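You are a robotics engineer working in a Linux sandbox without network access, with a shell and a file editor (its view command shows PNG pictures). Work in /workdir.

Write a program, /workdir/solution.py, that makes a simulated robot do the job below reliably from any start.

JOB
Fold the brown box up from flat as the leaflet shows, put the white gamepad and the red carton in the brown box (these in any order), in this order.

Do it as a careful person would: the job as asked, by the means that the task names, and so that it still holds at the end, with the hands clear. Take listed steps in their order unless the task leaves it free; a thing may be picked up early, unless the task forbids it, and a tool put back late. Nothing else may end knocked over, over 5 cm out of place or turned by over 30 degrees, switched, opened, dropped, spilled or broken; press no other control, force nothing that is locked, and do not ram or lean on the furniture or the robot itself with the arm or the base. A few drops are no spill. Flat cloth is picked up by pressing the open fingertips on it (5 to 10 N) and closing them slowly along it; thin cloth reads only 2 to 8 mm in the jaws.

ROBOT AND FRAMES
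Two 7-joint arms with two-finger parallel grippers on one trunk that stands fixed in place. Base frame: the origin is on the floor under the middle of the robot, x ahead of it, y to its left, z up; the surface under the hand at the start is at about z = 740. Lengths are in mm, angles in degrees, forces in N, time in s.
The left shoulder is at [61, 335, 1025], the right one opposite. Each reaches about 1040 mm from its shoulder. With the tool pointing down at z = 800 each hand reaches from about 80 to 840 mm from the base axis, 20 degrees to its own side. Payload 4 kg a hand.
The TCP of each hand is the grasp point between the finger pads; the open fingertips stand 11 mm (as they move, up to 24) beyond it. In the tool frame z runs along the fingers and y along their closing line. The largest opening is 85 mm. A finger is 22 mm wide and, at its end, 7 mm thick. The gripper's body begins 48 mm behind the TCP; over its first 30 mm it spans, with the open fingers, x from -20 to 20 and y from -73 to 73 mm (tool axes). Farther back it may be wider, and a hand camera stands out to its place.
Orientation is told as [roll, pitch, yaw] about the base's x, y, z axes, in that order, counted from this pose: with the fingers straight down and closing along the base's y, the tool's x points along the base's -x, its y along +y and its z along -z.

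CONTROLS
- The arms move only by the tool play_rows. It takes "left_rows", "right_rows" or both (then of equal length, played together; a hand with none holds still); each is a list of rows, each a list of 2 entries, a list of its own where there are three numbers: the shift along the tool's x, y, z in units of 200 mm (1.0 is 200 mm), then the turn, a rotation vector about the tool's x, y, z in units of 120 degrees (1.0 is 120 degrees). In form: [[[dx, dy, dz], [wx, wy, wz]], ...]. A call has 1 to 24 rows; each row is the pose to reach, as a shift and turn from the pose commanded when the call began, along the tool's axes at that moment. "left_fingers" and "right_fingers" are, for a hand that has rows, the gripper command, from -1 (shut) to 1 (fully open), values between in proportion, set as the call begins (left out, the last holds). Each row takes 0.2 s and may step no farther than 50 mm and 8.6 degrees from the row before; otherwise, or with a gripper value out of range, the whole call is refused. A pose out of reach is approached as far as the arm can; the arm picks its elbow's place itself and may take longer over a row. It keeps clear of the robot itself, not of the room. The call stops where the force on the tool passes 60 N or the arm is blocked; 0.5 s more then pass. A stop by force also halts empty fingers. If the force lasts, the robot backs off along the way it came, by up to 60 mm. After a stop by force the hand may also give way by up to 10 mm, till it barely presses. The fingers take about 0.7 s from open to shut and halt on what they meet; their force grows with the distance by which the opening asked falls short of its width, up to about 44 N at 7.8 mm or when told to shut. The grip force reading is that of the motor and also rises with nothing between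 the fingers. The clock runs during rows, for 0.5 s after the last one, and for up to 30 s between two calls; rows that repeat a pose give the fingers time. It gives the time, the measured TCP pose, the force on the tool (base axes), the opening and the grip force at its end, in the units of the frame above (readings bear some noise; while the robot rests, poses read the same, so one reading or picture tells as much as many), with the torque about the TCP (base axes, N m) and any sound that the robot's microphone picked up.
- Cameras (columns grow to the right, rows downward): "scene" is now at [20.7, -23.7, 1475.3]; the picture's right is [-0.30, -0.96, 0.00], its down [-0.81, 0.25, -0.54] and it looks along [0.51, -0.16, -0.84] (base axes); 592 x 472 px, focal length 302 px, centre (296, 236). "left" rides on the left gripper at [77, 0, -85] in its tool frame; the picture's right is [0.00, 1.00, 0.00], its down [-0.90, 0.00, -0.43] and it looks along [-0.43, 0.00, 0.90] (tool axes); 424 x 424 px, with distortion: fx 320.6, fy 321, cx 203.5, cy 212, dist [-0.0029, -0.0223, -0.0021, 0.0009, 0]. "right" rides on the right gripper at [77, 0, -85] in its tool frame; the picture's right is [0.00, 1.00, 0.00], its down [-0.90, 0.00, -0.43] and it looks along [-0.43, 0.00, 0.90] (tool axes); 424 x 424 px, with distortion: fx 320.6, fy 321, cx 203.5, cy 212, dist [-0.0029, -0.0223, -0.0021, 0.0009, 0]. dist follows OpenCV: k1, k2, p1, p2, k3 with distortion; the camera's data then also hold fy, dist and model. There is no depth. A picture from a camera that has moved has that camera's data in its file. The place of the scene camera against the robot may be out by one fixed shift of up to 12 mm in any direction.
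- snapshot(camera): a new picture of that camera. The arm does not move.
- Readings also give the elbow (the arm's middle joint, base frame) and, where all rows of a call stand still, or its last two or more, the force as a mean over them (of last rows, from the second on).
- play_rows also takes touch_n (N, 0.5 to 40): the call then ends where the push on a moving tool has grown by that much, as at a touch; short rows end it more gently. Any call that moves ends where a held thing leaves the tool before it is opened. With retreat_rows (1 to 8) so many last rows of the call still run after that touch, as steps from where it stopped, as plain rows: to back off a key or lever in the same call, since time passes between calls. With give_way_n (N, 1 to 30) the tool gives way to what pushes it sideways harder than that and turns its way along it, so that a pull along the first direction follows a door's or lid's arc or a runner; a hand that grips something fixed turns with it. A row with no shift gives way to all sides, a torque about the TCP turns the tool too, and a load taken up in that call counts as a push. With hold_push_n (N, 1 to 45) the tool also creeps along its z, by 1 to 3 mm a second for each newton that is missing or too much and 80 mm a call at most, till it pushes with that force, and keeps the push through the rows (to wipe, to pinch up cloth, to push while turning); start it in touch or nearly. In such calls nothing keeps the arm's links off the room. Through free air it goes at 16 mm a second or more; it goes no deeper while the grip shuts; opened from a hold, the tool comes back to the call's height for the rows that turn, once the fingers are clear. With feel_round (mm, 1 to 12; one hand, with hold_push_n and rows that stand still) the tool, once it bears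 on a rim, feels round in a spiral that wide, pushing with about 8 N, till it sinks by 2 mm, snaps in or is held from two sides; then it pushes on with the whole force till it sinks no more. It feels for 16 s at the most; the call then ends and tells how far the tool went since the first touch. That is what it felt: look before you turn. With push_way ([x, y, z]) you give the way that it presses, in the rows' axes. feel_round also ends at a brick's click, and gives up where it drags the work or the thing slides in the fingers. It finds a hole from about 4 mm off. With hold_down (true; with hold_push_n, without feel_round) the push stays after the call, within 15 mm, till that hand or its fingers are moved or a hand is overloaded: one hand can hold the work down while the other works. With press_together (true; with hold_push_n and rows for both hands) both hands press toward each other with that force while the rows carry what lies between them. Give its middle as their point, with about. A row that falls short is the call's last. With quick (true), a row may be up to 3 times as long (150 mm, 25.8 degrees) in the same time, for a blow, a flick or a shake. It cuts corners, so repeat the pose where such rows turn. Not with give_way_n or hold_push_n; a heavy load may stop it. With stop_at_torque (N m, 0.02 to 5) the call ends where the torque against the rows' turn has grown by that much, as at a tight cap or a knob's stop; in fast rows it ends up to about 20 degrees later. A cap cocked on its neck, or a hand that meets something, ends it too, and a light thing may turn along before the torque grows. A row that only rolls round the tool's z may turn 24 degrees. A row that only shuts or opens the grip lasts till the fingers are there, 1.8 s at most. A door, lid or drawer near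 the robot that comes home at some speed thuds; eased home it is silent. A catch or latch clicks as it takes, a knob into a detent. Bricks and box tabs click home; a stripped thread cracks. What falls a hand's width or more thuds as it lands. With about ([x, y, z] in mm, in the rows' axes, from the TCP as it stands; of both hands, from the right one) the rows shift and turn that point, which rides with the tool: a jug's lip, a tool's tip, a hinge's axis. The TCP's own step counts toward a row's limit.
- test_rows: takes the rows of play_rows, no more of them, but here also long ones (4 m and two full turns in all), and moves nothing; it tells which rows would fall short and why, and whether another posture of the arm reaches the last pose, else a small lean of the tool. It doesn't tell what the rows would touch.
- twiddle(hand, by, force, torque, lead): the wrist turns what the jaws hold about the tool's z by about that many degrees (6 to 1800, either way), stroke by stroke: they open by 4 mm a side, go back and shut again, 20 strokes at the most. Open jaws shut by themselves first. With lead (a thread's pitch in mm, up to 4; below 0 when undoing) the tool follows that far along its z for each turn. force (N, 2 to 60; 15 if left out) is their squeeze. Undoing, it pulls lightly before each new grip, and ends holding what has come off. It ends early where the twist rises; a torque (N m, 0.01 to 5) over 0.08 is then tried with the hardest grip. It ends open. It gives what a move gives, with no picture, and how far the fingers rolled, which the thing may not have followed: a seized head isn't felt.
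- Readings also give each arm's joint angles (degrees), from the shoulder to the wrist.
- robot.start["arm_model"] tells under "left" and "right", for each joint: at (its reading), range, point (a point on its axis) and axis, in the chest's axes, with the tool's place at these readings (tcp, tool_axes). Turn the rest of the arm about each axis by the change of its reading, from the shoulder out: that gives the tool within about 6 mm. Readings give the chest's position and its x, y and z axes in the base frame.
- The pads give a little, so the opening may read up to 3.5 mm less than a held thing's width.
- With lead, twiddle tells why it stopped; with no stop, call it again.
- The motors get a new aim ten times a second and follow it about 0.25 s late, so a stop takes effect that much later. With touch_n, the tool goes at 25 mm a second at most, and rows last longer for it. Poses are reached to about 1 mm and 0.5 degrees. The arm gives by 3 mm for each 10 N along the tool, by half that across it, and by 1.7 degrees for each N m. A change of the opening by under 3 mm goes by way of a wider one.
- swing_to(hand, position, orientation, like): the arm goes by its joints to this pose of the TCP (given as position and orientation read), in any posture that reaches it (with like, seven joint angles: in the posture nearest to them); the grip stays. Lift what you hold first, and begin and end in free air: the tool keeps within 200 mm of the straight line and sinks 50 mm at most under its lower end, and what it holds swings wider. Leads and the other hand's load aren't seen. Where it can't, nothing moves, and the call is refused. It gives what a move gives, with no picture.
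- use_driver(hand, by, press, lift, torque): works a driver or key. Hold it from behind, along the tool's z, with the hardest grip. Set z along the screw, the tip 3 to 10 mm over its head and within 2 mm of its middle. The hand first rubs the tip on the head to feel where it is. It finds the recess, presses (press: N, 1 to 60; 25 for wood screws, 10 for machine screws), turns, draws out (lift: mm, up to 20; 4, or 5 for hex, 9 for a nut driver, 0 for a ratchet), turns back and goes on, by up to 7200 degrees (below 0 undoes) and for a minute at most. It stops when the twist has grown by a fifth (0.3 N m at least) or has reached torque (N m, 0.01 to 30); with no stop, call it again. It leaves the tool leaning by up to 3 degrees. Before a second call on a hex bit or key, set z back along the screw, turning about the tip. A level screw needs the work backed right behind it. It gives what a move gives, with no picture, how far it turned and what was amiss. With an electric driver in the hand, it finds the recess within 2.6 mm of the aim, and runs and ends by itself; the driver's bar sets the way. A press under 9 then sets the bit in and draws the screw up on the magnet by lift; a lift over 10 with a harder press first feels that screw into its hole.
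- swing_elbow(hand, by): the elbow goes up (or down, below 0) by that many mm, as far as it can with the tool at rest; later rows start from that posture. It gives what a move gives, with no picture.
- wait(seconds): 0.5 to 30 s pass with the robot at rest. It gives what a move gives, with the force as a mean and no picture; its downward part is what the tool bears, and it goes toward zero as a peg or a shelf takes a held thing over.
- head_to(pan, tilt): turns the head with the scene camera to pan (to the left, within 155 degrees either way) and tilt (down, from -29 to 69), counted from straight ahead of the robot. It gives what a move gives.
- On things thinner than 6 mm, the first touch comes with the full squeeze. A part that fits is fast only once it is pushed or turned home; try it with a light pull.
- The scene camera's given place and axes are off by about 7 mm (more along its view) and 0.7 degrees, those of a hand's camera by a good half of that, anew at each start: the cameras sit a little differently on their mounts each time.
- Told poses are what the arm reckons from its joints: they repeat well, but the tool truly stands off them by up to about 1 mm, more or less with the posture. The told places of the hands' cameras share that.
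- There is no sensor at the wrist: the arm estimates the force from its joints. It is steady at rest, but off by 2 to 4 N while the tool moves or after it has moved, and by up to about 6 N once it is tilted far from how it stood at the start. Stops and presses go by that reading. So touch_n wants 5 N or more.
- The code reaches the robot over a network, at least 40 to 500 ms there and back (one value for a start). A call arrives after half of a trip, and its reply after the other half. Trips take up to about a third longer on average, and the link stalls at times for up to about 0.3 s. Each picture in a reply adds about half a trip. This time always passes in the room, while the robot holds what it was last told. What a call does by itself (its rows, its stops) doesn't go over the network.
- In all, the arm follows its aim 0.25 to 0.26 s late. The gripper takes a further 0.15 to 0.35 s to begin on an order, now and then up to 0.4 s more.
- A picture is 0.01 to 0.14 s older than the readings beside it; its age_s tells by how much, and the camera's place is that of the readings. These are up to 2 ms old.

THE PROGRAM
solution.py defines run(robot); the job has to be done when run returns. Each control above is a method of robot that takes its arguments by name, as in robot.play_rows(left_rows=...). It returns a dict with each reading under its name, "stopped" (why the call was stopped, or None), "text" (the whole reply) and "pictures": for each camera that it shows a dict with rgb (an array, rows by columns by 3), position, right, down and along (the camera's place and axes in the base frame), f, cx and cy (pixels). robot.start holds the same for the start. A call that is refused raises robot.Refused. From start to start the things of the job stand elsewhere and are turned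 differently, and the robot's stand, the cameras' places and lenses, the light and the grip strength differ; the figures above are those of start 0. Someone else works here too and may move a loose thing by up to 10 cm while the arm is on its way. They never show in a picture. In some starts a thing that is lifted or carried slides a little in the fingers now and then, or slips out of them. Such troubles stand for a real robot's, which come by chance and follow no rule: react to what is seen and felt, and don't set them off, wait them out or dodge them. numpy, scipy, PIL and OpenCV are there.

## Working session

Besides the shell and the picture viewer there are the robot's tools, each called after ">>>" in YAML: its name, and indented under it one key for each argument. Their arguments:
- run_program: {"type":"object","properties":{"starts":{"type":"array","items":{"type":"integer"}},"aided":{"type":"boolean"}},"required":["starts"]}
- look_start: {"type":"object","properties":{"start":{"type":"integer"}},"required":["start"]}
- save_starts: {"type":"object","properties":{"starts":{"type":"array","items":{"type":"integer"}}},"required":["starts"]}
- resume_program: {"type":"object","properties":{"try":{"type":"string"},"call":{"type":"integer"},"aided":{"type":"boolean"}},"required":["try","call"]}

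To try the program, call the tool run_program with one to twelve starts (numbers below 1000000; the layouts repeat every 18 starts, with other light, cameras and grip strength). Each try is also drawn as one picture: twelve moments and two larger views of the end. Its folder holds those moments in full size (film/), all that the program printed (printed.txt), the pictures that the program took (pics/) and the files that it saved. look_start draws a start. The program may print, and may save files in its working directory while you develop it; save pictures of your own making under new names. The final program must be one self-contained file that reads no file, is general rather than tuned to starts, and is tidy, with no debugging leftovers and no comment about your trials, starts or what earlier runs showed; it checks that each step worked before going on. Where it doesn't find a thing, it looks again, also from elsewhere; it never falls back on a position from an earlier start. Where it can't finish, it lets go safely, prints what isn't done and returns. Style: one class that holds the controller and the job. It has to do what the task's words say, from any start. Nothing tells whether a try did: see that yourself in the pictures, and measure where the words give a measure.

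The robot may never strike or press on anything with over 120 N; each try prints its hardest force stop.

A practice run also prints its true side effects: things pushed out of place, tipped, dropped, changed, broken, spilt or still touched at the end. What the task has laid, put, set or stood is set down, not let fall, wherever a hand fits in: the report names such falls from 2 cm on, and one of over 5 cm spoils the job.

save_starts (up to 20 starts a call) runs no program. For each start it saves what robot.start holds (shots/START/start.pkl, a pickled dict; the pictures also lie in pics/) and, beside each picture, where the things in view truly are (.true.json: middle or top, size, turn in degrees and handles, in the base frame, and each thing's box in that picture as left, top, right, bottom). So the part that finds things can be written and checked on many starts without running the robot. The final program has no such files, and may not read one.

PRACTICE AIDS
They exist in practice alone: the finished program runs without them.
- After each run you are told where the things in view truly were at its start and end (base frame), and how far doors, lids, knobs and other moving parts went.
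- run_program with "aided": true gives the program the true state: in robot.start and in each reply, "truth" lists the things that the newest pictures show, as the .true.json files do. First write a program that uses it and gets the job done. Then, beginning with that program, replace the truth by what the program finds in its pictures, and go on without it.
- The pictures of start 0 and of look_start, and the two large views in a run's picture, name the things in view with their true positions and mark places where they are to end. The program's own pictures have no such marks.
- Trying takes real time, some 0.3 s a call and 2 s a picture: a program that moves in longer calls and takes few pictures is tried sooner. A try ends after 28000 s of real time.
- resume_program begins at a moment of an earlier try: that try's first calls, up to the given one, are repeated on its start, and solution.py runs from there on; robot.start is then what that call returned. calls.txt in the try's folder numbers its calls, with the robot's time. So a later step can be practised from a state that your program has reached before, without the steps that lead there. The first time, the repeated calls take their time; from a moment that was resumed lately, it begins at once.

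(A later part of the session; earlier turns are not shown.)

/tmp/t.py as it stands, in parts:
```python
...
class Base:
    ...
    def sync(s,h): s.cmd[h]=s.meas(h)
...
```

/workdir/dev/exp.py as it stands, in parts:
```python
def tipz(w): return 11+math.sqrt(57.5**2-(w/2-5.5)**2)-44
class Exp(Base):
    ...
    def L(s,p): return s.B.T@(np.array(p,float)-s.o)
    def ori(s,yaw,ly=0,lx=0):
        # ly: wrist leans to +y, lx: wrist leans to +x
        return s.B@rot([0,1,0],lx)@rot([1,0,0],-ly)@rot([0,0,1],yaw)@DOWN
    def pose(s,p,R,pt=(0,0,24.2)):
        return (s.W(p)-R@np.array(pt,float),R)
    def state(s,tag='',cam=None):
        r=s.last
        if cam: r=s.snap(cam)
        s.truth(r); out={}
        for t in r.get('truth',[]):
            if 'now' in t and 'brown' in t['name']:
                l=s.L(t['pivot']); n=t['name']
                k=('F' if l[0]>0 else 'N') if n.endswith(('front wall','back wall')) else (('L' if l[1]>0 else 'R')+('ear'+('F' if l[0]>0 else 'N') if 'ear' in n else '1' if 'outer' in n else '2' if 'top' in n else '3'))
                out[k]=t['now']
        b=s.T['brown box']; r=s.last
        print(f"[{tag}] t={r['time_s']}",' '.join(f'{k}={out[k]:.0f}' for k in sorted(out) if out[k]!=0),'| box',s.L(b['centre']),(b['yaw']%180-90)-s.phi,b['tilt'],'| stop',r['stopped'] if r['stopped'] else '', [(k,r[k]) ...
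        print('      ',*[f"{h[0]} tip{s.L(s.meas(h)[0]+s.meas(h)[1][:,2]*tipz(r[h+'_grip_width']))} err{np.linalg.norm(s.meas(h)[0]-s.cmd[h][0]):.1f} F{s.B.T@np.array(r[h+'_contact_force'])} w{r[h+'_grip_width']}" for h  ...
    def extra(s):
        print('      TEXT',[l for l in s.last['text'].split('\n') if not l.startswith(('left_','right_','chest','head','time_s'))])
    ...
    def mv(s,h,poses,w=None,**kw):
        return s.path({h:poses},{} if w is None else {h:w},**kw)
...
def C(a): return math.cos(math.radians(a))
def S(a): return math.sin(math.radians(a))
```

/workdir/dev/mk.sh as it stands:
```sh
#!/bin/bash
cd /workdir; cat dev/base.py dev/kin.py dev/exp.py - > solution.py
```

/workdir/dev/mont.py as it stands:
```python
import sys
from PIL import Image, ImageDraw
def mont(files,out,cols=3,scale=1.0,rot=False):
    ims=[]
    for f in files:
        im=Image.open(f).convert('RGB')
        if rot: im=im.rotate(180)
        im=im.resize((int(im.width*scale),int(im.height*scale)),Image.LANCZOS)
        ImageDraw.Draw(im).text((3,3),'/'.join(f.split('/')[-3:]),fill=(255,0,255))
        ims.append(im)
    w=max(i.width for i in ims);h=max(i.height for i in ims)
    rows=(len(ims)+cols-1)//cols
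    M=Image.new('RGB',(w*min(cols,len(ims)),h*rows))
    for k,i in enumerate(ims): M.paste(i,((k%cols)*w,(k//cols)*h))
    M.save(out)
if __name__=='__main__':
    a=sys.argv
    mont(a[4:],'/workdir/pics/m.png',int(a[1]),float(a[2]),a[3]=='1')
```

>>> resume_program:
  try: "003_start2"
  call: 4
  aided: true

```text
start 2: the program ran to its end; ended at 46 s after 13 calls; force stops 0; side effects: return box is still touched; picture: runs/004_start2/film.png
truly, at the start (base frame, mm): brown box middle [434.0, -15.0, 741.0], turned -87.0 degrees; white gamepad middle [491.0, -409.0, 752.0], turned -12.0 degrees; brown box inside top [438.0, -14.0, 743.0], turned -87.0 degrees; red carton middle [642.0, -335.0, 755.0], turned -66.0 degrees; brown box right inner wall middle [445.0, -224.0, 741.0], turned to 0.0 degrees (shut 90.0, open 0.0); brown box back wall middle [532.0, -10.0, 741.0], turned to 0.0 degrees (shut 90.0, open 0.0); brown box left outer wall middle [427.0, 125.0, 741.0], turned to 0.0 degrees (shut 90.0, open 0.0); brown box left back ear middle [524.0, 125.0, 741.0], turned to 0.0 degrees (shut 90.0, open 0.0); brown box right wall top middle [443.0, -189.0, 741.0], turned to 0.0 degrees (shut 90.0, open 0.0); brown box left wall top middle [425.0, 160.0, 741.0], turned to 0.0 degrees (shut 90.0, open 0.0); brown box front wall middle [336.0, -20.0, 741.0], turned to 0.0 degrees (shut 90.0, open 0.0); brown box left front ear middle [331.0, 115.0, 741.0], turned to 0.0 degrees (shut 90.0, open 0.0); brown box left inner wall middle [424.0, 194.0, 741.0], turned to 0.0 degrees (shut 90.0, open 0.0); brown box right outer wall middle [441.0, -154.0, 741.0], turned to 0.0 degrees (shut 90.0, open 0.0); brown box right front ear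 middle [344.0, -154.0, 741.0], turned to 0.0 degrees (shut 90.0, open 0.0); brown box right back ear middle [538.0, -144.0, 741.0], turned to 0.0 degrees (shut 90.0, open 0.0)
truly, at the end (base frame, mm): brown box middle [435.0, -18.0, 741.0], turned -87.0 degrees; white gamepad middle [491.0, -409.0, 752.0], turned -12.0 degrees; brown box inside top [439.0, -18.0, 743.0], turned -87.0 degrees; red carton middle [642.0, -335.0, 755.0], turned -66.0 degrees; brown box front wall middle [337.0, -23.0, 742.0], turned to 0.1 degrees (shut 90.0, open 0.0); brown box back wall middle [533.0, -14.0, 744.0], turned to 4.3 degrees (shut 90.0, open 0.0); brown box left outer wall middle [429.0, 122.0, 742.0], turned to 0.0 degrees (shut 90.0, open 0.0); brown box left front ear middle [332.0, 112.0, 742.0], turned to 0.0 degrees (shut 90.0, open 0.0); brown box right back ear middle [537.0, -149.0, 744.0], turned to 0.0 degrees (shut 90.0, open 0.0); brown box left wall top middle [427.0, 156.0, 742.0], turned to -0.0 degrees (shut 90.0, open 0.0); brown box left back ear middle [525.0, 121.0, 744.0], turned to 0.0 degrees (shut 90.0, open 0.0); brown box left inner wall middle [426.0, 191.0, 742.0], turned to -0.0 degrees (shut 90.0, open 0.0); brown box right outer wall middle [441.0, -158.0, 742.0], turned to 0.0 degrees (shut 90.0, open 0.0); brown box right front ear middle [344.0, -157.0, 742.0], turned to 0.0 degrees (shut 90.0, open 0.0); brown box right wall top middle [442.0, -193.0, 742.0], turned to -0.0 degrees (shut 90.0, open 0.0); card box leaflet middle [820.0, -112.0, 873.0], turned -90.0 degrees
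truly, parts that move: brown box right inner wall turns from 90 (shut) to 0 (open) degrees: 0 at the start, 0 to 0 on the way, -0 at the end; brown box back wall turns from 90 (shut) to 0 (open) degrees: 0 at the start, 0 to 18.7 on the way, 4.3 at the end; brown box left outer wall turns from 90 (shut) to 0 (open) degrees: 0 at the start, 0 to 0 on the way, 0 at the end; brown box left back ear turns from 90 (shut) to 0 (open) degrees: 0 at the start, 0 to 0 on the way, 0 at the end; brown box right wall top turns from 90 (shut) to 0 (open) degrees: 0 at the start, 0 to 0 on the way, -0 at the end; brown box left wall top turns from 90 (shut) to 0 (open) degrees: 0 at the start, 0 to 0 on the way, -0 at the end; brown box front wall turns from 90 (shut) to 0 (open) degrees: 0 at the start, 0 to 0.1 on the way, 0.1 at the end; brown box left front ear turns from 90 (shut) to 0 (open) degrees: 0 at the start, 0 to 0 on the way, 0 at the end
[above] t=21.1  | box [0. 0. 1.] 0.0 0 | stop  
       l tip[-34.9  35.   10.6] err0.6 F[0.2 0.8 1.5] w0.0 r tip[150.2 -21.   11.4] err1.8 F[-1.5 -0.1  0.2] w0.0
      TEXT ["left joints allow a turn about the tool's z of: [280.0, -200.0]", "right joints allow a turn about the tool's z of: [180.0, -230.0]"]
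[hold] t=23.2 N=0 | box [ 0.9 -1.1  1. ] 0.0 0 | stop  
       l tip[-34.1  31.5   2.3] err8.4 F[-5.4 12.5 33.8] w0.0 r tip[150.  -20.9  11.7] err2.0 F[-0.9  0.3 -0.4] w0.0
[low] t=24.4 N=0 | box [ 0.9 -1.1  1. ] 0.0 0 | stop  
       l tip[-34.1  31.4   2.3] err8.5 F[-5.3 12.5 33.6] w0.0 r tip[149.9 -20.3   1.4] err1.2 F[-1.2 -1.   0. ] w0.0
[preload] t=26.4 F=2 N=0 | box [ 0.9 -2.   1. ] 0.0 0 | stop  
       l tip[-34.2  30.7   2.3] err8.8 F[-4.9 12.  33.2] w0.0 r tip[140.6 -22.3   3.8] err8.6 F[10.3 -0.2 -0.7] w0.0
[a20] t=28.8 F=19 N=0 | box [-0.2 -3.   1. ] 0.0 0 | stop  
       l tip[-34.5  30.3   2.3] err9.0 F[-5.7 11.3 33.2] w0.0 r tip[136.4 -22.9  22. ] err7.8 F[ 9.4 -0.5 -2.5] w0.0
[a40] t=31.3 F=4 N=0 | box [-0.2 -3.   1. ] 0.0 0 | stop  
       l tip[-34.5  30.1   2.3] err9.1 F[-5.6 10.6 32.6] w0.0 r tip[119.2 -21.   36.5] err1.5 F[ 0.1 -0.8 -0.7] w0.0
[off] t=33.8 F=4 N=0 | box [-0.2 -3.   1. ] 0.0 0 | stop  
       l tip[-34.4  30.    2.3] err9.1 F[-5.4 10.6 32.4] w0.0 r tip[149.6 -21.2  37.1] err1.7 F[-0.4 -1.2  1.4] w0.0
[10s] t=33.8 F=4 N=0 | box [ 0.8 -3.   1. ] 0.0 0 | stop  
       l tip[-34.4  30.    2.3] err9.1 F[-5.4 10.6 32.4] w0.0 r tip[149.6 -21.2  37.1] err1.7 F[-0.4 -1.2  1.4] w0.0
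```

```bash
cd /workdir; python3 - <<'E'
s=open('dev/exp.py').read()
s=s.replace("""'| stop',r['stopped'] if r['stopped'] else '',""","""('| STOP '+r['stopped'][:90]) if r['stopped'] else '',""").replace("""or '')
        print('      ',*[""","""or '',*[""").replace("if out[k]!=0","if abs(out[k])>0.6")
open('dev/exp.py','w').write(s)
E
dev/mk.sh <<'E'
def run(robot):
    e=Exp(robot)
    RR=e.ori(180,0)
    e.mv('right',[e.pose([150,-20,-0.5],RR)]); e.state('low')
    r=55
    e.mv('right',[e.pose([66.5+11+r+5,-20,-0.5],RR)]+[e.pose([66.5+11+r*C(a),-20,-0.5+r*S(a)],RR) for a in (0,10,20,30,40,50)]); e.state(f'a50','right')
    e.mv('right',[e.pose([150,-20,50],RR)]); e.state('off','right')
    robot.wait(seconds=10); e.state('10s','right')
    RR=e.ori(180,-10,15)
    e.mv('right',[e.pose([140,-20,8],RR,(-11,0,24.2))]); e.state('down','right')
    for x,z in ((110,20),(90,35),(70,40),(55,40),(40,40)):
        e.mv('right',[e.pose([x,-20,z],RR,(-11,0,24.2))]*3,step=8); e.state(f'x{x}','right')
        if x<80:
            e.mv('right',[e.pose([x+45,-20,z-5],RR,(-11,0,24.2))],step=12); e.state(f'  back','right')
    e.last=robot.wait(seconds=20); e.state('20s','right')
E
```

```text
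(no output)
```

>>> resume_program:
  try: "004_start2"
  call: 6
  aided: true

```text
start 2: the program ran to its end; ended at 90 s after 27 calls; force stops 0; side effects: return box is still touched; return box back is still touched; picture: runs/005_start2/film.png
truly, at the start (base frame, mm): brown box middle [434.0, -15.0, 741.0], turned -87.0 degrees; white gamepad middle [491.0, -409.0, 752.0], turned -12.0 degrees; brown box inside top [438.0, -14.0, 743.0], turned -87.0 degrees; red carton middle [642.0, -335.0, 755.0], turned -66.0 degrees; brown box right inner wall middle [445.0, -224.0, 741.0], turned to 0.0 degrees (shut 90.0, open 0.0); brown box back wall middle [532.0, -10.0, 741.0], turned to 0.0 degrees (shut 90.0, open 0.0); brown box left outer wall middle [427.0, 125.0, 741.0], turned to 0.0 degrees (shut 90.0, open 0.0); brown box left back ear middle [524.0, 125.0, 741.0], turned to 0.0 degrees (shut 90.0, open 0.0); brown box right wall top middle [443.0, -189.0, 741.0], turned to 0.0 degrees (shut 90.0, open 0.0); brown box left wall top middle [425.0, 160.0, 741.0], turned to 0.0 degrees (shut 90.0, open 0.0); brown box front wall middle [336.0, -20.0, 741.0], turned to 0.0 degrees (shut 90.0, open 0.0); brown box left front ear middle [331.0, 115.0, 741.0], turned to 0.0 degrees (shut 90.0, open 0.0); brown box left inner wall middle [424.0, 194.0, 741.0], turned to 0.0 degrees (shut 90.0, open 0.0); brown box right outer wall middle [441.0, -154.0, 741.0], turned to 0.0 degrees (shut 90.0, open 0.0); brown box right front ear middle [344.0, -154.0, 741.0], turned to 0.0 degrees (shut 90.0, open 0.0); brown box right back ear middle [538.0, -144.0, 741.0], turned to 0.0 degrees (shut 90.0, open 0.0)
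truly, at the end (base frame, mm): brown box middle [435.0, -20.0, 741.0], turned -88.0 degrees; white gamepad middle [491.0, -409.0, 752.0], turned -12.0 degrees; brown box inside top [439.0, -20.0, 743.0], turned -88.0 degrees; red carton middle [642.0, -335.0, 755.0], turned -66.0 degrees; brown box back wall middle [513.0, -17.0, 771.0], turned to 67.6 degrees (shut 90.0, open 0.0); brown box front wall middle [337.0, -24.0, 742.0], turned to 0.1 degrees (shut 90.0, open 0.0); brown box left outer wall middle [430.0, 120.0, 742.0], turned to 0.0 degrees (shut 90.0, open 0.0); brown box left front ear middle [333.0, 111.0, 742.0], turned to 0.0 degrees (shut 90.0, open 0.0); brown box right back ear middle [518.0, -152.0, 769.0], turned to 0.0 degrees (shut 90.0, open 0.0); brown box left wall top middle [428.0, 155.0, 742.0], turned to -0.0 degrees (shut 90.0, open 0.0); brown box left back ear middle [508.0, 118.0, 769.0], turned to 0.0 degrees (shut 90.0, open 0.0); brown box right outer wall middle [440.0, -160.0, 742.0], turned to 0.1 degrees (shut 90.0, open 0.0); brown box left inner wall middle [427.0, 189.0, 742.0], turned to -0.0 degrees (shut 90.0, open 0.0); brown box right front ear middle [343.0, -158.0, 742.0], turned to 0.0 degrees (shut 90.0, open 0.0); brown box right wall top middle [442.0, -195.0, 742.0], turned to -0.0 degrees (shut 90.0, open 0.0); brown box right inner wall middle [443.0, -229.0, 742.0], turned to -0.0 degrees (shut 90.0, open 0.0)
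truly, parts that move: brown box right inner wall turns from 90 (shut) to 0 (open) degrees: 0 at the start, 0 to 0 on the way, -0 at the end; brown box back wall turns from 90 (shut) to 0 (open) degrees: 0 at the start, 0 to 121.1 on the way, 67.6 at the end; brown box left outer wall turns from 90 (shut) to 0 (open) degrees: 0 at the start, 0 to 0 on the way, 0 at the end; brown box left back ear turns from 90 (shut) to 0 (open) degrees: 0 at the start, 0 to 0 on the way, 0 at the end; brown box right wall top turns from 90 (shut) to 0 (open) degrees: 0 at the start, 0 to 0 on the way, -0 at the end; brown box left wall top turns from 90 (shut) to 0 (open) degrees: 0 at the start, 0 to 0 on the way, -0 at the end; brown box front wall turns from 90 (shut) to 0 (open) degrees: 0 at the start, 0 to 0.1 on the way, 0.1 at the end; brown box left front ear turns from 90 (shut) to 0 (open) degrees: 0 at the start, 0 to 0 on the way, 0 at the end
[low] t=25.2  | box [0. 0. 1.] 0.0 0   l tip[-34.9  32.5   2.3] err0.1 F[-5.2 12.4 33.2] w0.0 r tip[150.2 -19.6  -0.3] err0.5 F[-1.8 -1.8  2.9] w0.0
[a50] t=27.5 F=44 | box [-1.1 -1.9  1. ] -1.0 0   l tip[-35.8  31.    2.3] err1.7 F[-5.7 10.5 32.9] w0.0 r tip[121.  -22.2  44.5] err8.5 F[ 9.9 -3.1  1.7] w0.0
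[off] t=29.6 F=18 | box [-1.1 -1.9  1. ] -1.0 0   l tip[-35.8  30.9   2.3] err1.8 F[-6.2 10.  33.6] w0.0 r tip[149.5 -19.5  48.4] err1.7 F[-0.3  0.8 -0.8] w0.0
[10s] t=29.6 F=18 | box [-1.1 -1.9  1. ] -1.0 0   l tip[-35.8  30.9   2.3] err1.8 F[-6.2 10.  33.6] w0.0 r tip[149.5 -19.5  48.4] err1.7 F[-0.3  0.8 -0.8] w0.0
[down] t=43.7 F=18 | box [-1.2 -2.9  1. ] -1.0 0   l tip[-35.3  30.3   2. ] err2.3 F[-6.3  9.5 32.2] w0.0 r tip[149.8 -19.8   4.1] err1.3 F[-1.5 -0.1  0.3] w0.0
[x110] t=46.9 F=34 | box [-1.2 -2.9  1. ] -1.0 0   l tip[-35.2  30.1   2. ] err2.5 F[-6.4  9.6 32.2] w0.0 r tip[125.4 -20.4  18.9] err5.0 F[ 7.1  1.  -0.8] w0.0
[x90] t=49.7 F=59 | box [-1.2 -2.9  1. ] -1.0 0   l tip[-35.2  30.    2. ] err2.6 F[-6.3  9.3 32.1] w0.0 r tip[104.1 -20.4  33.1] err3.5 F[ 6.2 -1.8 -0.7] w0.0
[x70] t=52.4 F=80 | box [-1.2 -2.9  1. ] -1.0 0   l tip[-35.2  30.    2. ] err2.6 F[-6.4  9.  31.8] w0.0 r tip[ 84.4 -19.6  37.1] err3.6 F[ 5.8 -1.  -2.1] w0.0
[  back] t=54.9 F=41 | box [-1.2 -2.9  1. ] -1.0 0   l tip[-35.5  29.7   2.4] err2.9 F[-6.   8.7 31.3] w0.0 r tip[124.9 -20.2  31.4] err1.1 F[-2.1  0.9 -1.6] w0.0
[x55] t=58.7 F=104 | box [-1.2 -2.9  1. ] -1.0 0   l tip[-35.4  29.6   2.3] err3.0 F[-5.8 10.1 33.7] w0.0 r tip[ 67.5 -19.2  36.6] err2.0 F[ 6.  -0.2 -1.5] w0.0
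[  back] t=61.2 F=54 | box [-1.2 -2.9  1. ] -1.0 0   l tip[-35.3  29.4   2.3] err3.2 F[-5.7  9.8 34.1] w0.0 r tip[110.9 -19.9  31.2] err1.1 F[-2.4 -0.6 -0.3] w0.0
[x40] t=64.8 F=121 | box [-1.2 -2.9  1. ] -1.0 0   l tip[-35.2  29.2   2.3] err3.3 F[-5.2 10.  33.7] w0.0 r tip[ 53.7 -20.   37.7] err3.0 F[ 6.   0.1 -1.6] w0.0
[  back] t=67.2 F=67 | box [-1.2 -2.9  1. ] -1.0 0   l tip[-35.2  29.1   2.3] err3.4 F[-5.6  9.  32.8] w0.0 r tip[ 95.1 -20.1  31.2] err1.1 F[-2.8 -0.7  0.7] w0.0
[20s] t=88.8 F=68 | box [-0.2 -4.   1. ] -1.0 0   l tip[-34.6  28.7   2.2] err3.7 F[-5.4  7.6 33. ] w0.0 r tip[ 95.1 -19.8  31.3] err1.0 F[-0.5 -0.4 -0.4] w0.0
```

```bash
cd /workdir; tail -n 4 runs/005_start2/calls.txt; dev/mk.sh <<'E'
def run(robot):
    e=Exp(robot)
    RR=e.ori(180,-10,15)
    def at(a,r=42): return e.pose([66.5+r*C(a)+1.3*S(a),-20,1.3+r*S(a)-1.3*C(a)],RR,(-11,0,24.2))
    for top in (140,155,170,180):
        e.mv('right',[at(a) for a in list(range(70,top,15))+[top]*3],step=15); e.state(f'a{top}','left')
        e.mv('right',[at(a) for a in range(top,40,-15)],step=15); e.state(f'  back','left')
E
```

```text
30 67.2 s play_rows
31 67.7 s snapshot
32 88.8 s wait
33 89.3 s snapshot
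```

>>> resume_program:
  try: "005_start2"
  call: 31
  aided: true

```text
start 2: the program ran to its end; ended at 96 s after 16 calls; force stops 0; side effects: return box is still touched; picture: runs/006_start2/film.png
truly, at the start (base frame, mm): brown box middle [434.0, -15.0, 741.0], turned -87.0 degrees; white gamepad middle [491.0, -409.0, 752.0], turned -12.0 degrees; brown box inside top [438.0, -14.0, 743.0], turned -87.0 degrees; red carton middle [642.0, -335.0, 755.0], turned -66.0 degrees; brown box right inner wall middle [445.0, -224.0, 741.0], turned to 0.0 degrees (shut 90.0, open 0.0); brown box back wall middle [532.0, -10.0, 741.0], turned to 0.0 degrees (shut 90.0, open 0.0); brown box left outer wall middle [427.0, 125.0, 741.0], turned to 0.0 degrees (shut 90.0, open 0.0); brown box left back ear middle [524.0, 125.0, 741.0], turned to 0.0 degrees (shut 90.0, open 0.0); brown box right wall top middle [443.0, -189.0, 741.0], turned to 0.0 degrees (shut 90.0, open 0.0); brown box left wall top middle [425.0, 160.0, 741.0], turned to 0.0 degrees (shut 90.0, open 0.0); brown box front wall middle [336.0, -20.0, 741.0], turned to 0.0 degrees (shut 90.0, open 0.0); brown box left front ear middle [331.0, 115.0, 741.0], turned to 0.0 degrees (shut 90.0, open 0.0); brown box left inner wall middle [424.0, 194.0, 741.0], turned to 0.0 degrees (shut 90.0, open 0.0); brown box right outer wall middle [441.0, -154.0, 741.0], turned to 0.0 degrees (shut 90.0, open 0.0); brown box right front ear middle [344.0, -154.0, 741.0], turned to 0.0 degrees (shut 90.0, open 0.0); brown box right back ear middle [538.0, -144.0, 741.0], turned to 0.0 degrees (shut 90.0, open 0.0)
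truly, at the end (base frame, mm): brown box middle [435.0, -20.0, 741.0], turned -88.0 degrees; white gamepad middle [491.0, -409.0, 752.0], turned -12.0 degrees; brown box inside top [439.0, -20.0, 743.0], turned -88.0 degrees; red carton middle [642.0, -335.0, 755.0], turned -66.0 degrees; brown box back wall middle [500.0, -18.0, 773.0], turned to 92.1 degrees (shut 90.0, open 0.0); brown box front wall middle [337.0, -24.0, 742.0], turned to 0.1 degrees (shut 90.0, open 0.0); brown box left outer wall middle [429.0, 120.0, 741.0], turned to 0.0 degrees (shut 90.0, open 0.0); brown box right back ear middle [524.0, -145.0, 772.0], turned to -39.0 degrees (shut 90.0, open 0.0); brown box left front ear middle [333.0, 111.0, 742.0], turned to 0.0 degrees (shut 90.0, open 0.0); brown box left wall top middle [428.0, 155.0, 742.0], turned to -0.0 degrees (shut 90.0, open 0.0); brown box left back ear middle [514.0, 111.0, 772.0], turned to -39.0 degrees (shut 90.0, open 0.0); brown box right outer wall middle [440.0, -160.0, 742.0], turned to 0.0 degrees (shut 90.0, open 0.0); brown box left inner wall middle [427.0, 189.0, 742.0], turned to -0.0 degrees (shut 90.0, open 0.0); brown box right front ear middle [343.0, -158.0, 742.0], turned to 0.0 degrees (shut 90.0, open 0.0); brown box right wall top middle [441.0, -195.0, 742.0], turned to -0.0 degrees (shut 90.0, open 0.0); brown box right inner wall middle [443.0, -229.0, 742.0], turned to -0.0 degrees (shut 90.0, open 0.0)
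truly, parts that move: brown box right inner wall turns from 90 (shut) to 0 (open) degrees: 0 at the start, 0 to 0 on the way, -0 at the end; brown box back wall turns from 90 (shut) to 0 (open) degrees: 0 at the start, 0 to 160.9 on the way, 92.1 at the end; brown box left outer wall turns from 90 (shut) to 0 (open) degrees: 0 at the start, 0 to 0 on the way, 0 at the end; brown box left back ear turns from 90 (shut) to 0 (open) degrees: 0 at the start, -76.7 to 0 on the way, -39 at the end; brown box right wall top turns from 90 (shut) to 0 (open) degrees: 0 at the start, 0 to 0 on the way, -0 at the end; brown box left wall top turns from 90 (shut) to 0 (open) degrees: 0 at the start, 0 to 0 on the way, -0 at the end; brown box front wall turns from 90 (shut) to 0 (open) degrees: 0 at the start, 0 to 0.1 on the way, 0.1 at the end; brown box left front ear turns from 90 (shut) to 0 (open) degrees: 0 at the start, 0 to 0 on the way, 0 at the end
[a140] t=70.5 F=134 | box [-0. -1.  1.] 0.0 0   l tip[-34.3  31.5   2.2] err0.1 F[-6.   8.8 33.2] w0.0 r tip[ 49.1 -20.2  29.4] err4.4 F[4.  1.4 4.1] w0.0
[  back] t=73.6 F=74 | box [-0. -1.  1.] 0.0 0   l tip[-34.3  31.4   2.2] err0.2 F[-5.7  8.6 32.8] w0.0 r tip[106.5 -20.2  29.6] err1.5 F[-1.1 -0.5 -0.2] w0.0
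[a155] t=77.0 F=142 LearF=-16 RearF=-16 | box [ 1. -1.  1.] 0.0 0   l tip[-34.2  31.3   2.3] err0.3 F[-5.7  8.1 33.1] w0.0 r tip[ 45.1 -19.7  25.1] err9.4 F[ 7.2 -1.8 12. ] w0.0
[  back] t=80.4 F=80 LearF=-4 RearF=-4 | box [ 1. -1.  1.] 0.0 0   l tip[-34.1  31.2   2.3] err0.4 F[-6.1  7.5 33.1] w0.0 r tip[105.5 -19.6  29.7] err0.6 F[-1.7 -0.2 -0.1] w0.0
[a170] t=84.1 F=150 LearF=-37 RearF=-37 | box [ 1. -1.  1.] 0.0 0   l tip[-34.1  31.1   2.3] err0.5 F[-5.7  7.  33. ] w0.0 r tip[ 42.8 -20.1  21. ] err15.6 F[ 4.7 -3.3 22.1] w0.0
[  back] t=87.5 F=87 LearF=-29 RearF=-29 | box [ 1. -1.  1.] 0.0 0   l tip[-34.   31.1   2.3] err0.6 F[-6.   6.5 32.6] w0.0 r tip[106.3 -19.7  30.3] err1.4 F[-1.1 -0.9  0.4] w0.0
[a180] t=91.4 F=161 LearF=-77 RearF=-77 | box [ 1. -1.  1.] 0.0 0   l tip[-34.   31.    2.3] err0.6 F[-5.3  7.  34.2] w0.0 r tip[ 38.6 -20.   12.8] err13.5 F[ 1.1 -4.9 21.7] w0.0
[  back] t=95.1 F=92 LearF=-39 RearF=-39 | box [ 1. -1.  1.] 0.0 0   l tip[-34.   30.9   2.2] err0.7 F[-5.8  6.6 34.3] w0.0 r tip[108.1 -20.   27.3] err0.5 F[-1.8  0.2  1. ] w0.0
```

```bash
cd /workdir; python3 dev/mont.py 4 1.0 0 $(ls runs/006_start2/pics/*_left.png | tail -n 6) runs/006_start2/film/11* runs/006_start2/film/09*
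```

```text
(no output)
```

View /workdir/pics/m.png

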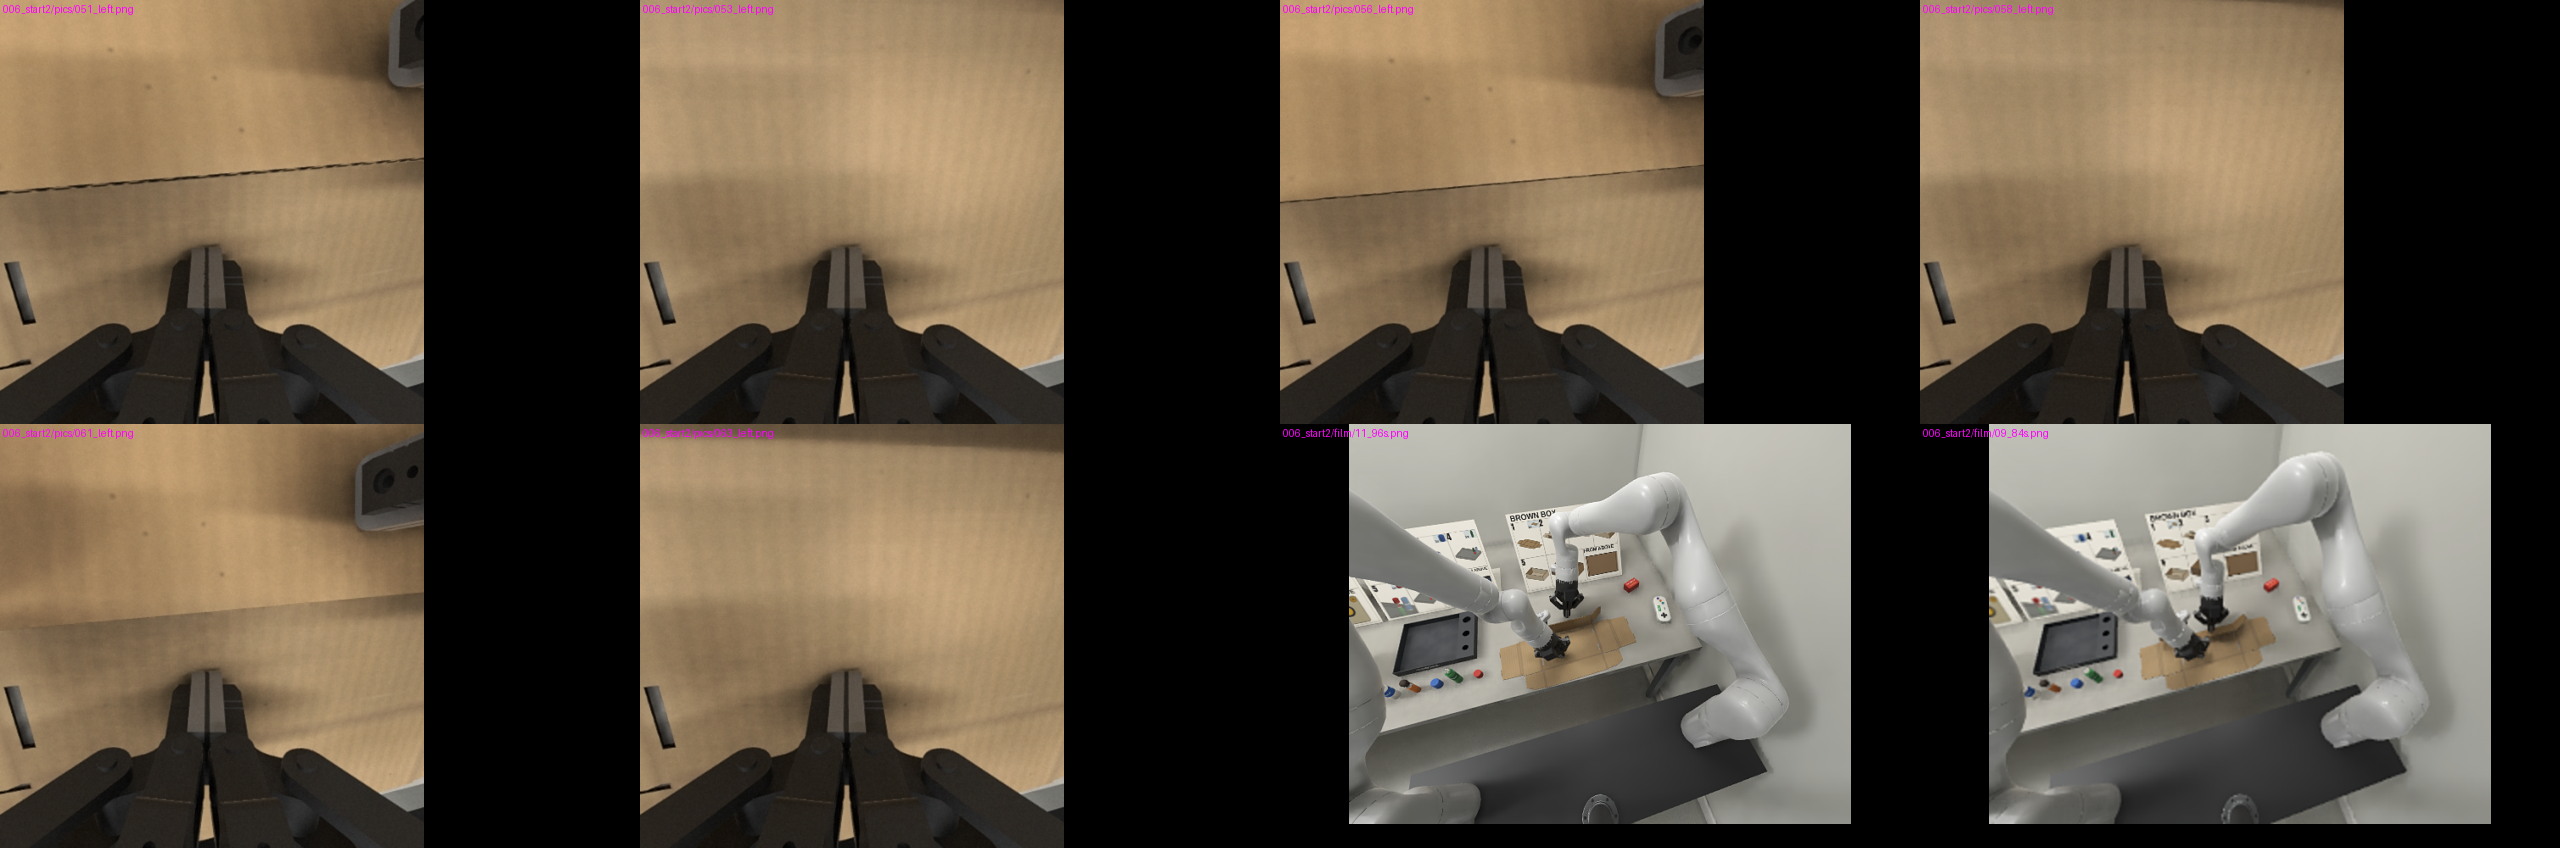

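```bash
cd /workdir; tail -n 1 runs/006_start2/calls.txt; cat >> dev/exp.py <<'E'
HN={1:'left',-1:'right'}
def hold(e,sy,x,y,lean=15,n=30):
    h=HN[sy]; R=e.ori(180,sy*lean)
    p=e.L(e.cmd[h][0]+e.cmd[h][1][:,2]*24.2)
    zz=15 if (p[2]<20 and abs(p[1])<90) else 100
    e.mv(h,[e.pose([p[0],p[1],zz],e.cmd[h][1]),e.pose([x,y,zz],R),e.pose([x,y,10],R)],0)
    e.mv(h,[e.cmd[h]]*6,hold_push_n=n,hold_down=True); e.sync(h); e.state('hold')
def wall(e,sx,sy,top,y=None):
    h=HN[sy]; R=e.ori(180,0); r=55
    if y is None: y=sy*25
    e.mv(h,[e.pose([sx*150,y,90],R),e.pose([sx*150,y,10],R)],0)
    e.mv(h,[e.pose([sx*150,y,-0.5],R)]); e.state('low')
    e.mv(h,[e.pose([sx*(77.5+r+5),y,-0.5],R)]+[e.pose([sx*(77.5+r*C(a)),y,-0.5+r*S(a)],R) for a in (0,10,20,30,40,50)]); e.state(f'a50')
    R2=e.ori(180,sy*10,sx*15)
    def at(a,r=42): return e.pose([sx*(66.5+r*C(a)+1.3*S(a)),y,1.3+r*S(a)-1.3*C(a)],R2,(-11*sx,0,24.2))
    e.mv(h,[e.pose([sx*150,y,45],R),at(7,68),at(15,56),at(30,50),at(50,45)]+[at(a) for a in list(range(70,top,15))+[top]*3],step=15); e.state(f'a{top}',HN[-sy]); e.extra()
    e.mv(h,[at(a) for a in range(top,40,-15)]+[e.pose([sx*110,y,90],R)],step=15); e.state(f'  back',h)
def ear(e,sx,sy,w=14,z=32,cam=-1):
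    h=HN[sy]; R=e.ori(-90*sy*cam,sy*15)
    def at(x,y,z,w=85): return e.pose([sx*(x+w/2),sy*y,z],R,(0,0,tipz(w)))   # x: pad face of the inner finger
    pts=[(110,142),(80,147),(60,147),(42,138),(30,120),(26,100),(28,85),(36,72)]
    e.mv(h,[at(*pts[0],90)],85)
    e.mv(h,[at(*p,z) for p in pts],step=20); e.state('swept',h); e.extra()
    for ww in (50,28,w):
        e.mv(h,[at(68.5-min(ww,32),70,z,ww)]*3,ww); e.state(f'w{ww}',h)
    e.mv(h,[at(40,70,z,60),at(40,70,90,60)],60); e.state('off',h)
E
dev/mk.sh <<'E'
def run(robot):
    e=Exp(robot)
    R=e.ori(180,0)
    e.mv('right',[e.pose([110,-25,100],R),e.pose([110,-150,100],R),e.pose([-150,-150,100],R)])
    hold(e,1,35,45)
    wall(e,-1,-1,150)
    e.mv('right',[e.pose([-110,-150,100],R)])
    hold(e,1,0,55,20)
    ear(e,-1,-1)
    ear(e,1,-1)
    e.state('end','scene')
E
```

```text
47 95.6 s snapshot
```

>>> resume_program:
  try: "006_start2"
  call: 47
  aided: true

```text
start 2: the program ran to its end; ended at 161 s after 36 calls; force stops 0; side effects: return box is still touched; picture: runs/007_start2/film.png
truly, at the start (base frame, mm): brown box middle [434.0, -15.0, 741.0], turned -87.0 degrees; white gamepad middle [491.0, -409.0, 752.0], turned -12.0 degrees; brown box inside top [438.0, -14.0, 743.0], turned -87.0 degrees; red carton middle [642.0, -335.0, 755.0], turned -66.0 degrees; brown box right inner wall middle [445.0, -224.0, 741.0], turned to 0.0 degrees (shut 90.0, open 0.0); brown box back wall middle [532.0, -10.0, 741.0], turned to 0.0 degrees (shut 90.0, open 0.0); brown box left outer wall middle [427.0, 125.0, 741.0], turned to 0.0 degrees (shut 90.0, open 0.0); brown box left back ear middle [524.0, 125.0, 741.0], turned to 0.0 degrees (shut 90.0, open 0.0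); brown box right wall top middle [443.0, -189.0, 741.0], turned to 0.0 degrees (shut 90.0, open 0.0); brown box left wall top middle [425.0, 160.0, 741.0], turned to 0.0 degrees (shut 90.0, open 0.0); brown box front wall middle [336.0, -20.0, 741.0], turned to 0.0 degrees (shut 90.0, open 0.0); brown box left front ear middle [331.0, 115.0, 741.0], turned to 0.0 degrees (shut 90.0, open 0.0); brown box left inner wall middle [424.0, 194.0, 741.0], turned to 0.0 degrees (shut 90.0, open 0.0); brown box right outer wall middle [441.0, -154.0, 741.0], turned to 0.0 degrees (shut 90.0, open 0.0); brown box right front ear middle [344.0, -154.0, 741.0], turned to 0.0 degrees (shut 90.0, open 0.0); brown box right back ear middle [538.0, -144.0, 741.0], turned to 0.0 degrees (shut 90.0, open 0.0)
truly, at the end (base frame, mm): brown box middle [467.0, -8.0, 741.0], turned -89.0 degrees; white gamepad middle [491.0, -409.0, 752.0], turned -12.0 degrees; brown box inside top [471.0, -8.0, 743.0], turned -89.0 degrees; red carton middle [642.0, -335.0, 755.0], turned -66.0 degrees; brown box front wall middle [369.0, -9.0, 742.0], turned to 0.2 degrees (shut 90.0, open 0.0); brown box left outer wall middle [465.0, 132.0, 742.0], turned to 0.0 degrees (shut 90.0, open 0.0); brown box right back ear middle [549.0, -137.0, 772.0], turned to -30.2 degrees (shut 90.0, open 0.0); brown box back wall middle [533.0, -7.0, 773.0], turned to 92.1 degrees (shut 90.0, open 0.0); brown box left front ear middle [369.0, 126.0, 742.0], turned to 0.0 degrees (shut 90.0, open 0.0); brown box right outer wall middle [469.0, -148.0, 742.0], turned to 0.2 degrees (shut 90.0, open 0.0); brown box left wall top middle [465.0, 167.0, 742.0], turned to -0.0 degrees (shut 90.0, open 0.0); brown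 box right wall top middle [469.0, -182.0, 742.0], turned to -0.1 degrees (shut 90.0, open 0.0); brown box left inner wall middle [465.0, 202.0, 742.0], turned to -0.0 degrees (shut 90.0, open 0.0); brown box right inner wall middle [470.0, -217.0, 742.0], turned to -0.1 degrees (shut 90.0, open 0.0); brown box right front ear middle [372.0, -144.0, 742.0], turned to 0.4 degrees (shut 90.0, open 0.0); red tube cap middle [405.0, 291.0, 750.0], turned 90.0 degrees
truly, parts that move: brown box right inner wall turns from 90 (shut) to 0 (open) degrees: 0 at the start, -0.1 to 0 on the way, -0.1 at the end; brown box back wall turns from 90 (shut) to 0 (open) degrees: 0 at the start, 0 to 160.9 on the way, 92.1 at the end; brown box left outer wall turns from 90 (shut) to 0 (open) degrees: 0 at the start, 0 to 0.1 on the way, 0 at the end; brown box left back ear turns from 90 (shut) to 0 (open) degrees: 0 at the start, -76.7 to 0 on the way, -38.9 at the end; brown box right wall top turns from 90 (shut) to 0 (open) degrees: 0 at the start, -0.1 to 0 on the way, -0.1 at the end; brown box left wall top turns from 90 (shut) to 0 (open) degrees: 0 at the start, 0 to 0 on the way, -0 at the end; brown box front wall turns from 90 (shut) to 0 (open) degrees: 0 at the start, 0 to 0.2 on the way, 0.2 at the end; brown box left front ear turns from 90 (shut) to 0 (open) degrees: 0 at the start, 0 to 0 on the way, 0 at the end
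41.3 -25.5  19.9] err0.8 F[-0.  -0.9  1.6] w0.0
      TEXT ["right joints allow a turn about the tool's z of: [220.0, -300.0]"]
[  back] t=119.1 F=91 RearF=-39 | box [49.2  4.3  1. ] -2.0 0   l tip[32.1 41.8  2.4] err1.0 F[-8.9  4.8 28.9] w0.0 r tip[-110.1  -25.3   90. ] err0.4 F[ 0.8  0.8 -1.2] w0.0
[hold] t=125.4 F=91 RearF=-39 | box [33.5 12.8  1. ] -1.0 0   l tip[ 7.4 55.4  2.5] err0.0 F[ 1.4  6.4 28.2] w0.0 r tip[-109.9 -150.3   99.4] err0.7 F[-0.3 -0.6  0.5] w0.0
[swept] t=132.5 F=91 RearF=-39 | box [33.5 12.8  1. ] -1.0 0   l tip[ 7.4 55.1  2.5] err0.3 F[ 1.   6.2 29.3] w0.0 r tip[-78.4 -72.5  31.5] err0.7 F[ 0.5 -0.6 -1.7] w85.2
      TEXT ["right joints allow a turn about the tool's z of: [310.0, -180.0]"]
[w50] t=134.8 F=91 RearF=-39 | box [33.5 12.8  1. ] -1.0 0   l tip[ 7.3 55.   2.5] err0.4 F[ 1.2  6.1 29.7] w0.0 r tip[-61.4 -70.9  32.1] err0.9 F[-1.9 -0.6 -1.4] w50.3
[w28] t=137.5 F=91 RearF=-39 | box [33.4 11.8  1. ] -1.0 0   l tip[ 7.2 54.7  2.5] err0.6 F[ 1.2  6.3 29.8] w0.0 r tip[-54.9 -70.7  31.5] err1.0 F[-1.1 -0.3 -0.9] w28.4
[w14] t=139.8 F=91 RearF=-39 | box [33.4 11.8  1. ] -1.0 0   l tip[ 7.2 54.7  2.5] err0.6 F[ 1.   5.9 29.9] w0.0 r tip[-61.3 -70.5  31.6] err0.6 F[-0.6  0.5 -1.3] w14.5
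[off] t=142.6 F=91 RearF=-39 | box [33.4 11.8  1. ] -1.0 0   l tip[ 7.2 54.6  2.5] err0.7 F[ 1.2  6.  29.8] w0.0 r tip[-70.2 -70.1  89.4] err0.6 F[-1.7 -0.6 -1.3] w60.0
[swept] t=149.2 F=92 RearF=-30 | box [33.4 11.8  1. ] -1.0 0   l tip[ 7.2 54.3  2.5] err1.0 F[ 1.9  5.1 29.4] w0.0 r tip[ 78.6 -71.6  32.3] err0.6 F[-0.8 -0.8  0.3] w84.8
      TEXT ["right joints allow a turn about the tool's z of: [300.0, -150.0]"]
[w50] t=151.6 F=113 RearF=-30 | box [33.4 11.8  1. ] -1.0 0   l tip[ 7.2 54.3  2.5] err1.0 F[ 1.7  5.3 29. ] w0.0 r tip[ 62.2 -70.4  32.2] err0.7 F[-0.7 -1.2  0.4] w50.0
[w28] t=153.9 F=134 RearF=-30 | box [32.4 11.9  1. ] -1.0 0   l tip[ 6.8 54.2  2.4] err1.2 F[ 0.8  5.1 29. ] w0.0 r tip[ 55.6 -70.6  32.4] err1.3 F[ 2.1 -0.1  0.1] w28.4
[w14] t=157.5 F=132 RearF=-30 | box [32.4 11.9  1. ] -1.0 0   l tip[ 6.8 54.1  2.4] err1.3 F[ 1.   4.4 28.6] w0.0 r tip[ 61.1 -70.1  33.1] err1.1 F[-1.1  0.   3.9] w16.8
[off] t=159.8 F=92 RearF=-30 | box [32.4 10.9  1. ] -1.0 0   l tip[ 6.8 54.1  2.4] err1.3 F[ 0.7  4.4 29.3] w0.0 r tip[ 70.6 -70.   90.5] err0.7 F[-1.   0.7 -1.5] w60.0
[end] t=159.8 F=92 RearF=-30 | box [32.4 10.9  1. ] -1.0 0   l tip[ 6.8 54.1  2.4] err1.3 F[ 0.7  4.4 29.3] w0.0 r tip[ 70.6 -70.   90.5] err0.7 F[-1.   0.7 -1.5] w60.0
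```

```bash
cd /workdir; head -5 runs/007_start2/printed.txt
```

```text
[hold] t=103.8 F=91 LearF=-39 RearF=-39 | box [49.2  4.3  1. ] -2.0 0   l tip[31.3 42.5  2.3] err0.0 F[-10.3   4.5  30. ] w0.0 r tip[-150.4 -150.6   99.9] err0.7 F[-1.2 -1.2  0.1] w0.0
[low] t=107.2 F=91 LearF=-39 RearF=-39 | box [49.2  4.3  1. ] -2.0 0   l tip[31.5 42.4  2.3] err0.2 F[-9.7  4.7 29.7] w0.0 r tip[-150.5  -25.3   -0.6] err0.6 F[-0.7 -0.4  1.3] w0.0
[a50] t=109.6 F=91 LearF=-39 RearF=-39 | box [49.2  4.3  1. ] -2.0 0   l tip[31.6 42.4  2.3] err0.3 F[-9.6  4.5 29.5] w0.0 r tip[-113.3  -25.4   41.9] err0.6 F[-2.   0.7 -1.7] w0.0
[a150] t=114.7 F=91 LearF=-39 RearF=-39 | box [49.2  4.3  1. ] -2.0 0   l tip[31.9 41.9  2.4] err0.8 F[-9.8  4.3 28.6] w0.0 r tip[-41.3 -25.5  19.9] err0.8 F[-0.  -0.9  1.6] w0.0
      TEXT ["right joints allow a turn about the tool's z of: [220.0, -300.0]"]
```

```bash
cd /workdir; python3 - <<'E'
s=open('dev/exp.py').read()
s=s.replace("""    p=e.L(e.cmd[h][0]+e.cmd[h][1][:,2]*24.2)
    zz=15 if (p[2]<20""","""    unhold(e,h)
    p=e.L(e.cmd[h][0]+e.cmd[h][1][:,2]*24.2)
    zz=15 if (p[2]<40""").replace("def hold(","""def unhold(e,h):
    p,R=e.cmd[h]
    if p[2]<740+35:
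        e.mv(h,[(p-R[:,2]*25,R)]*2); e.sync(h); e.state('unhold')
def hold(""")
open('dev/exp.py','w').write(s)
r=open('solution.py').read(); open('/tmp/run.py','w').write(r[r.index('def run('):])
E
dev/mk.sh < /tmp/run.py
```

```text
(no output)
```

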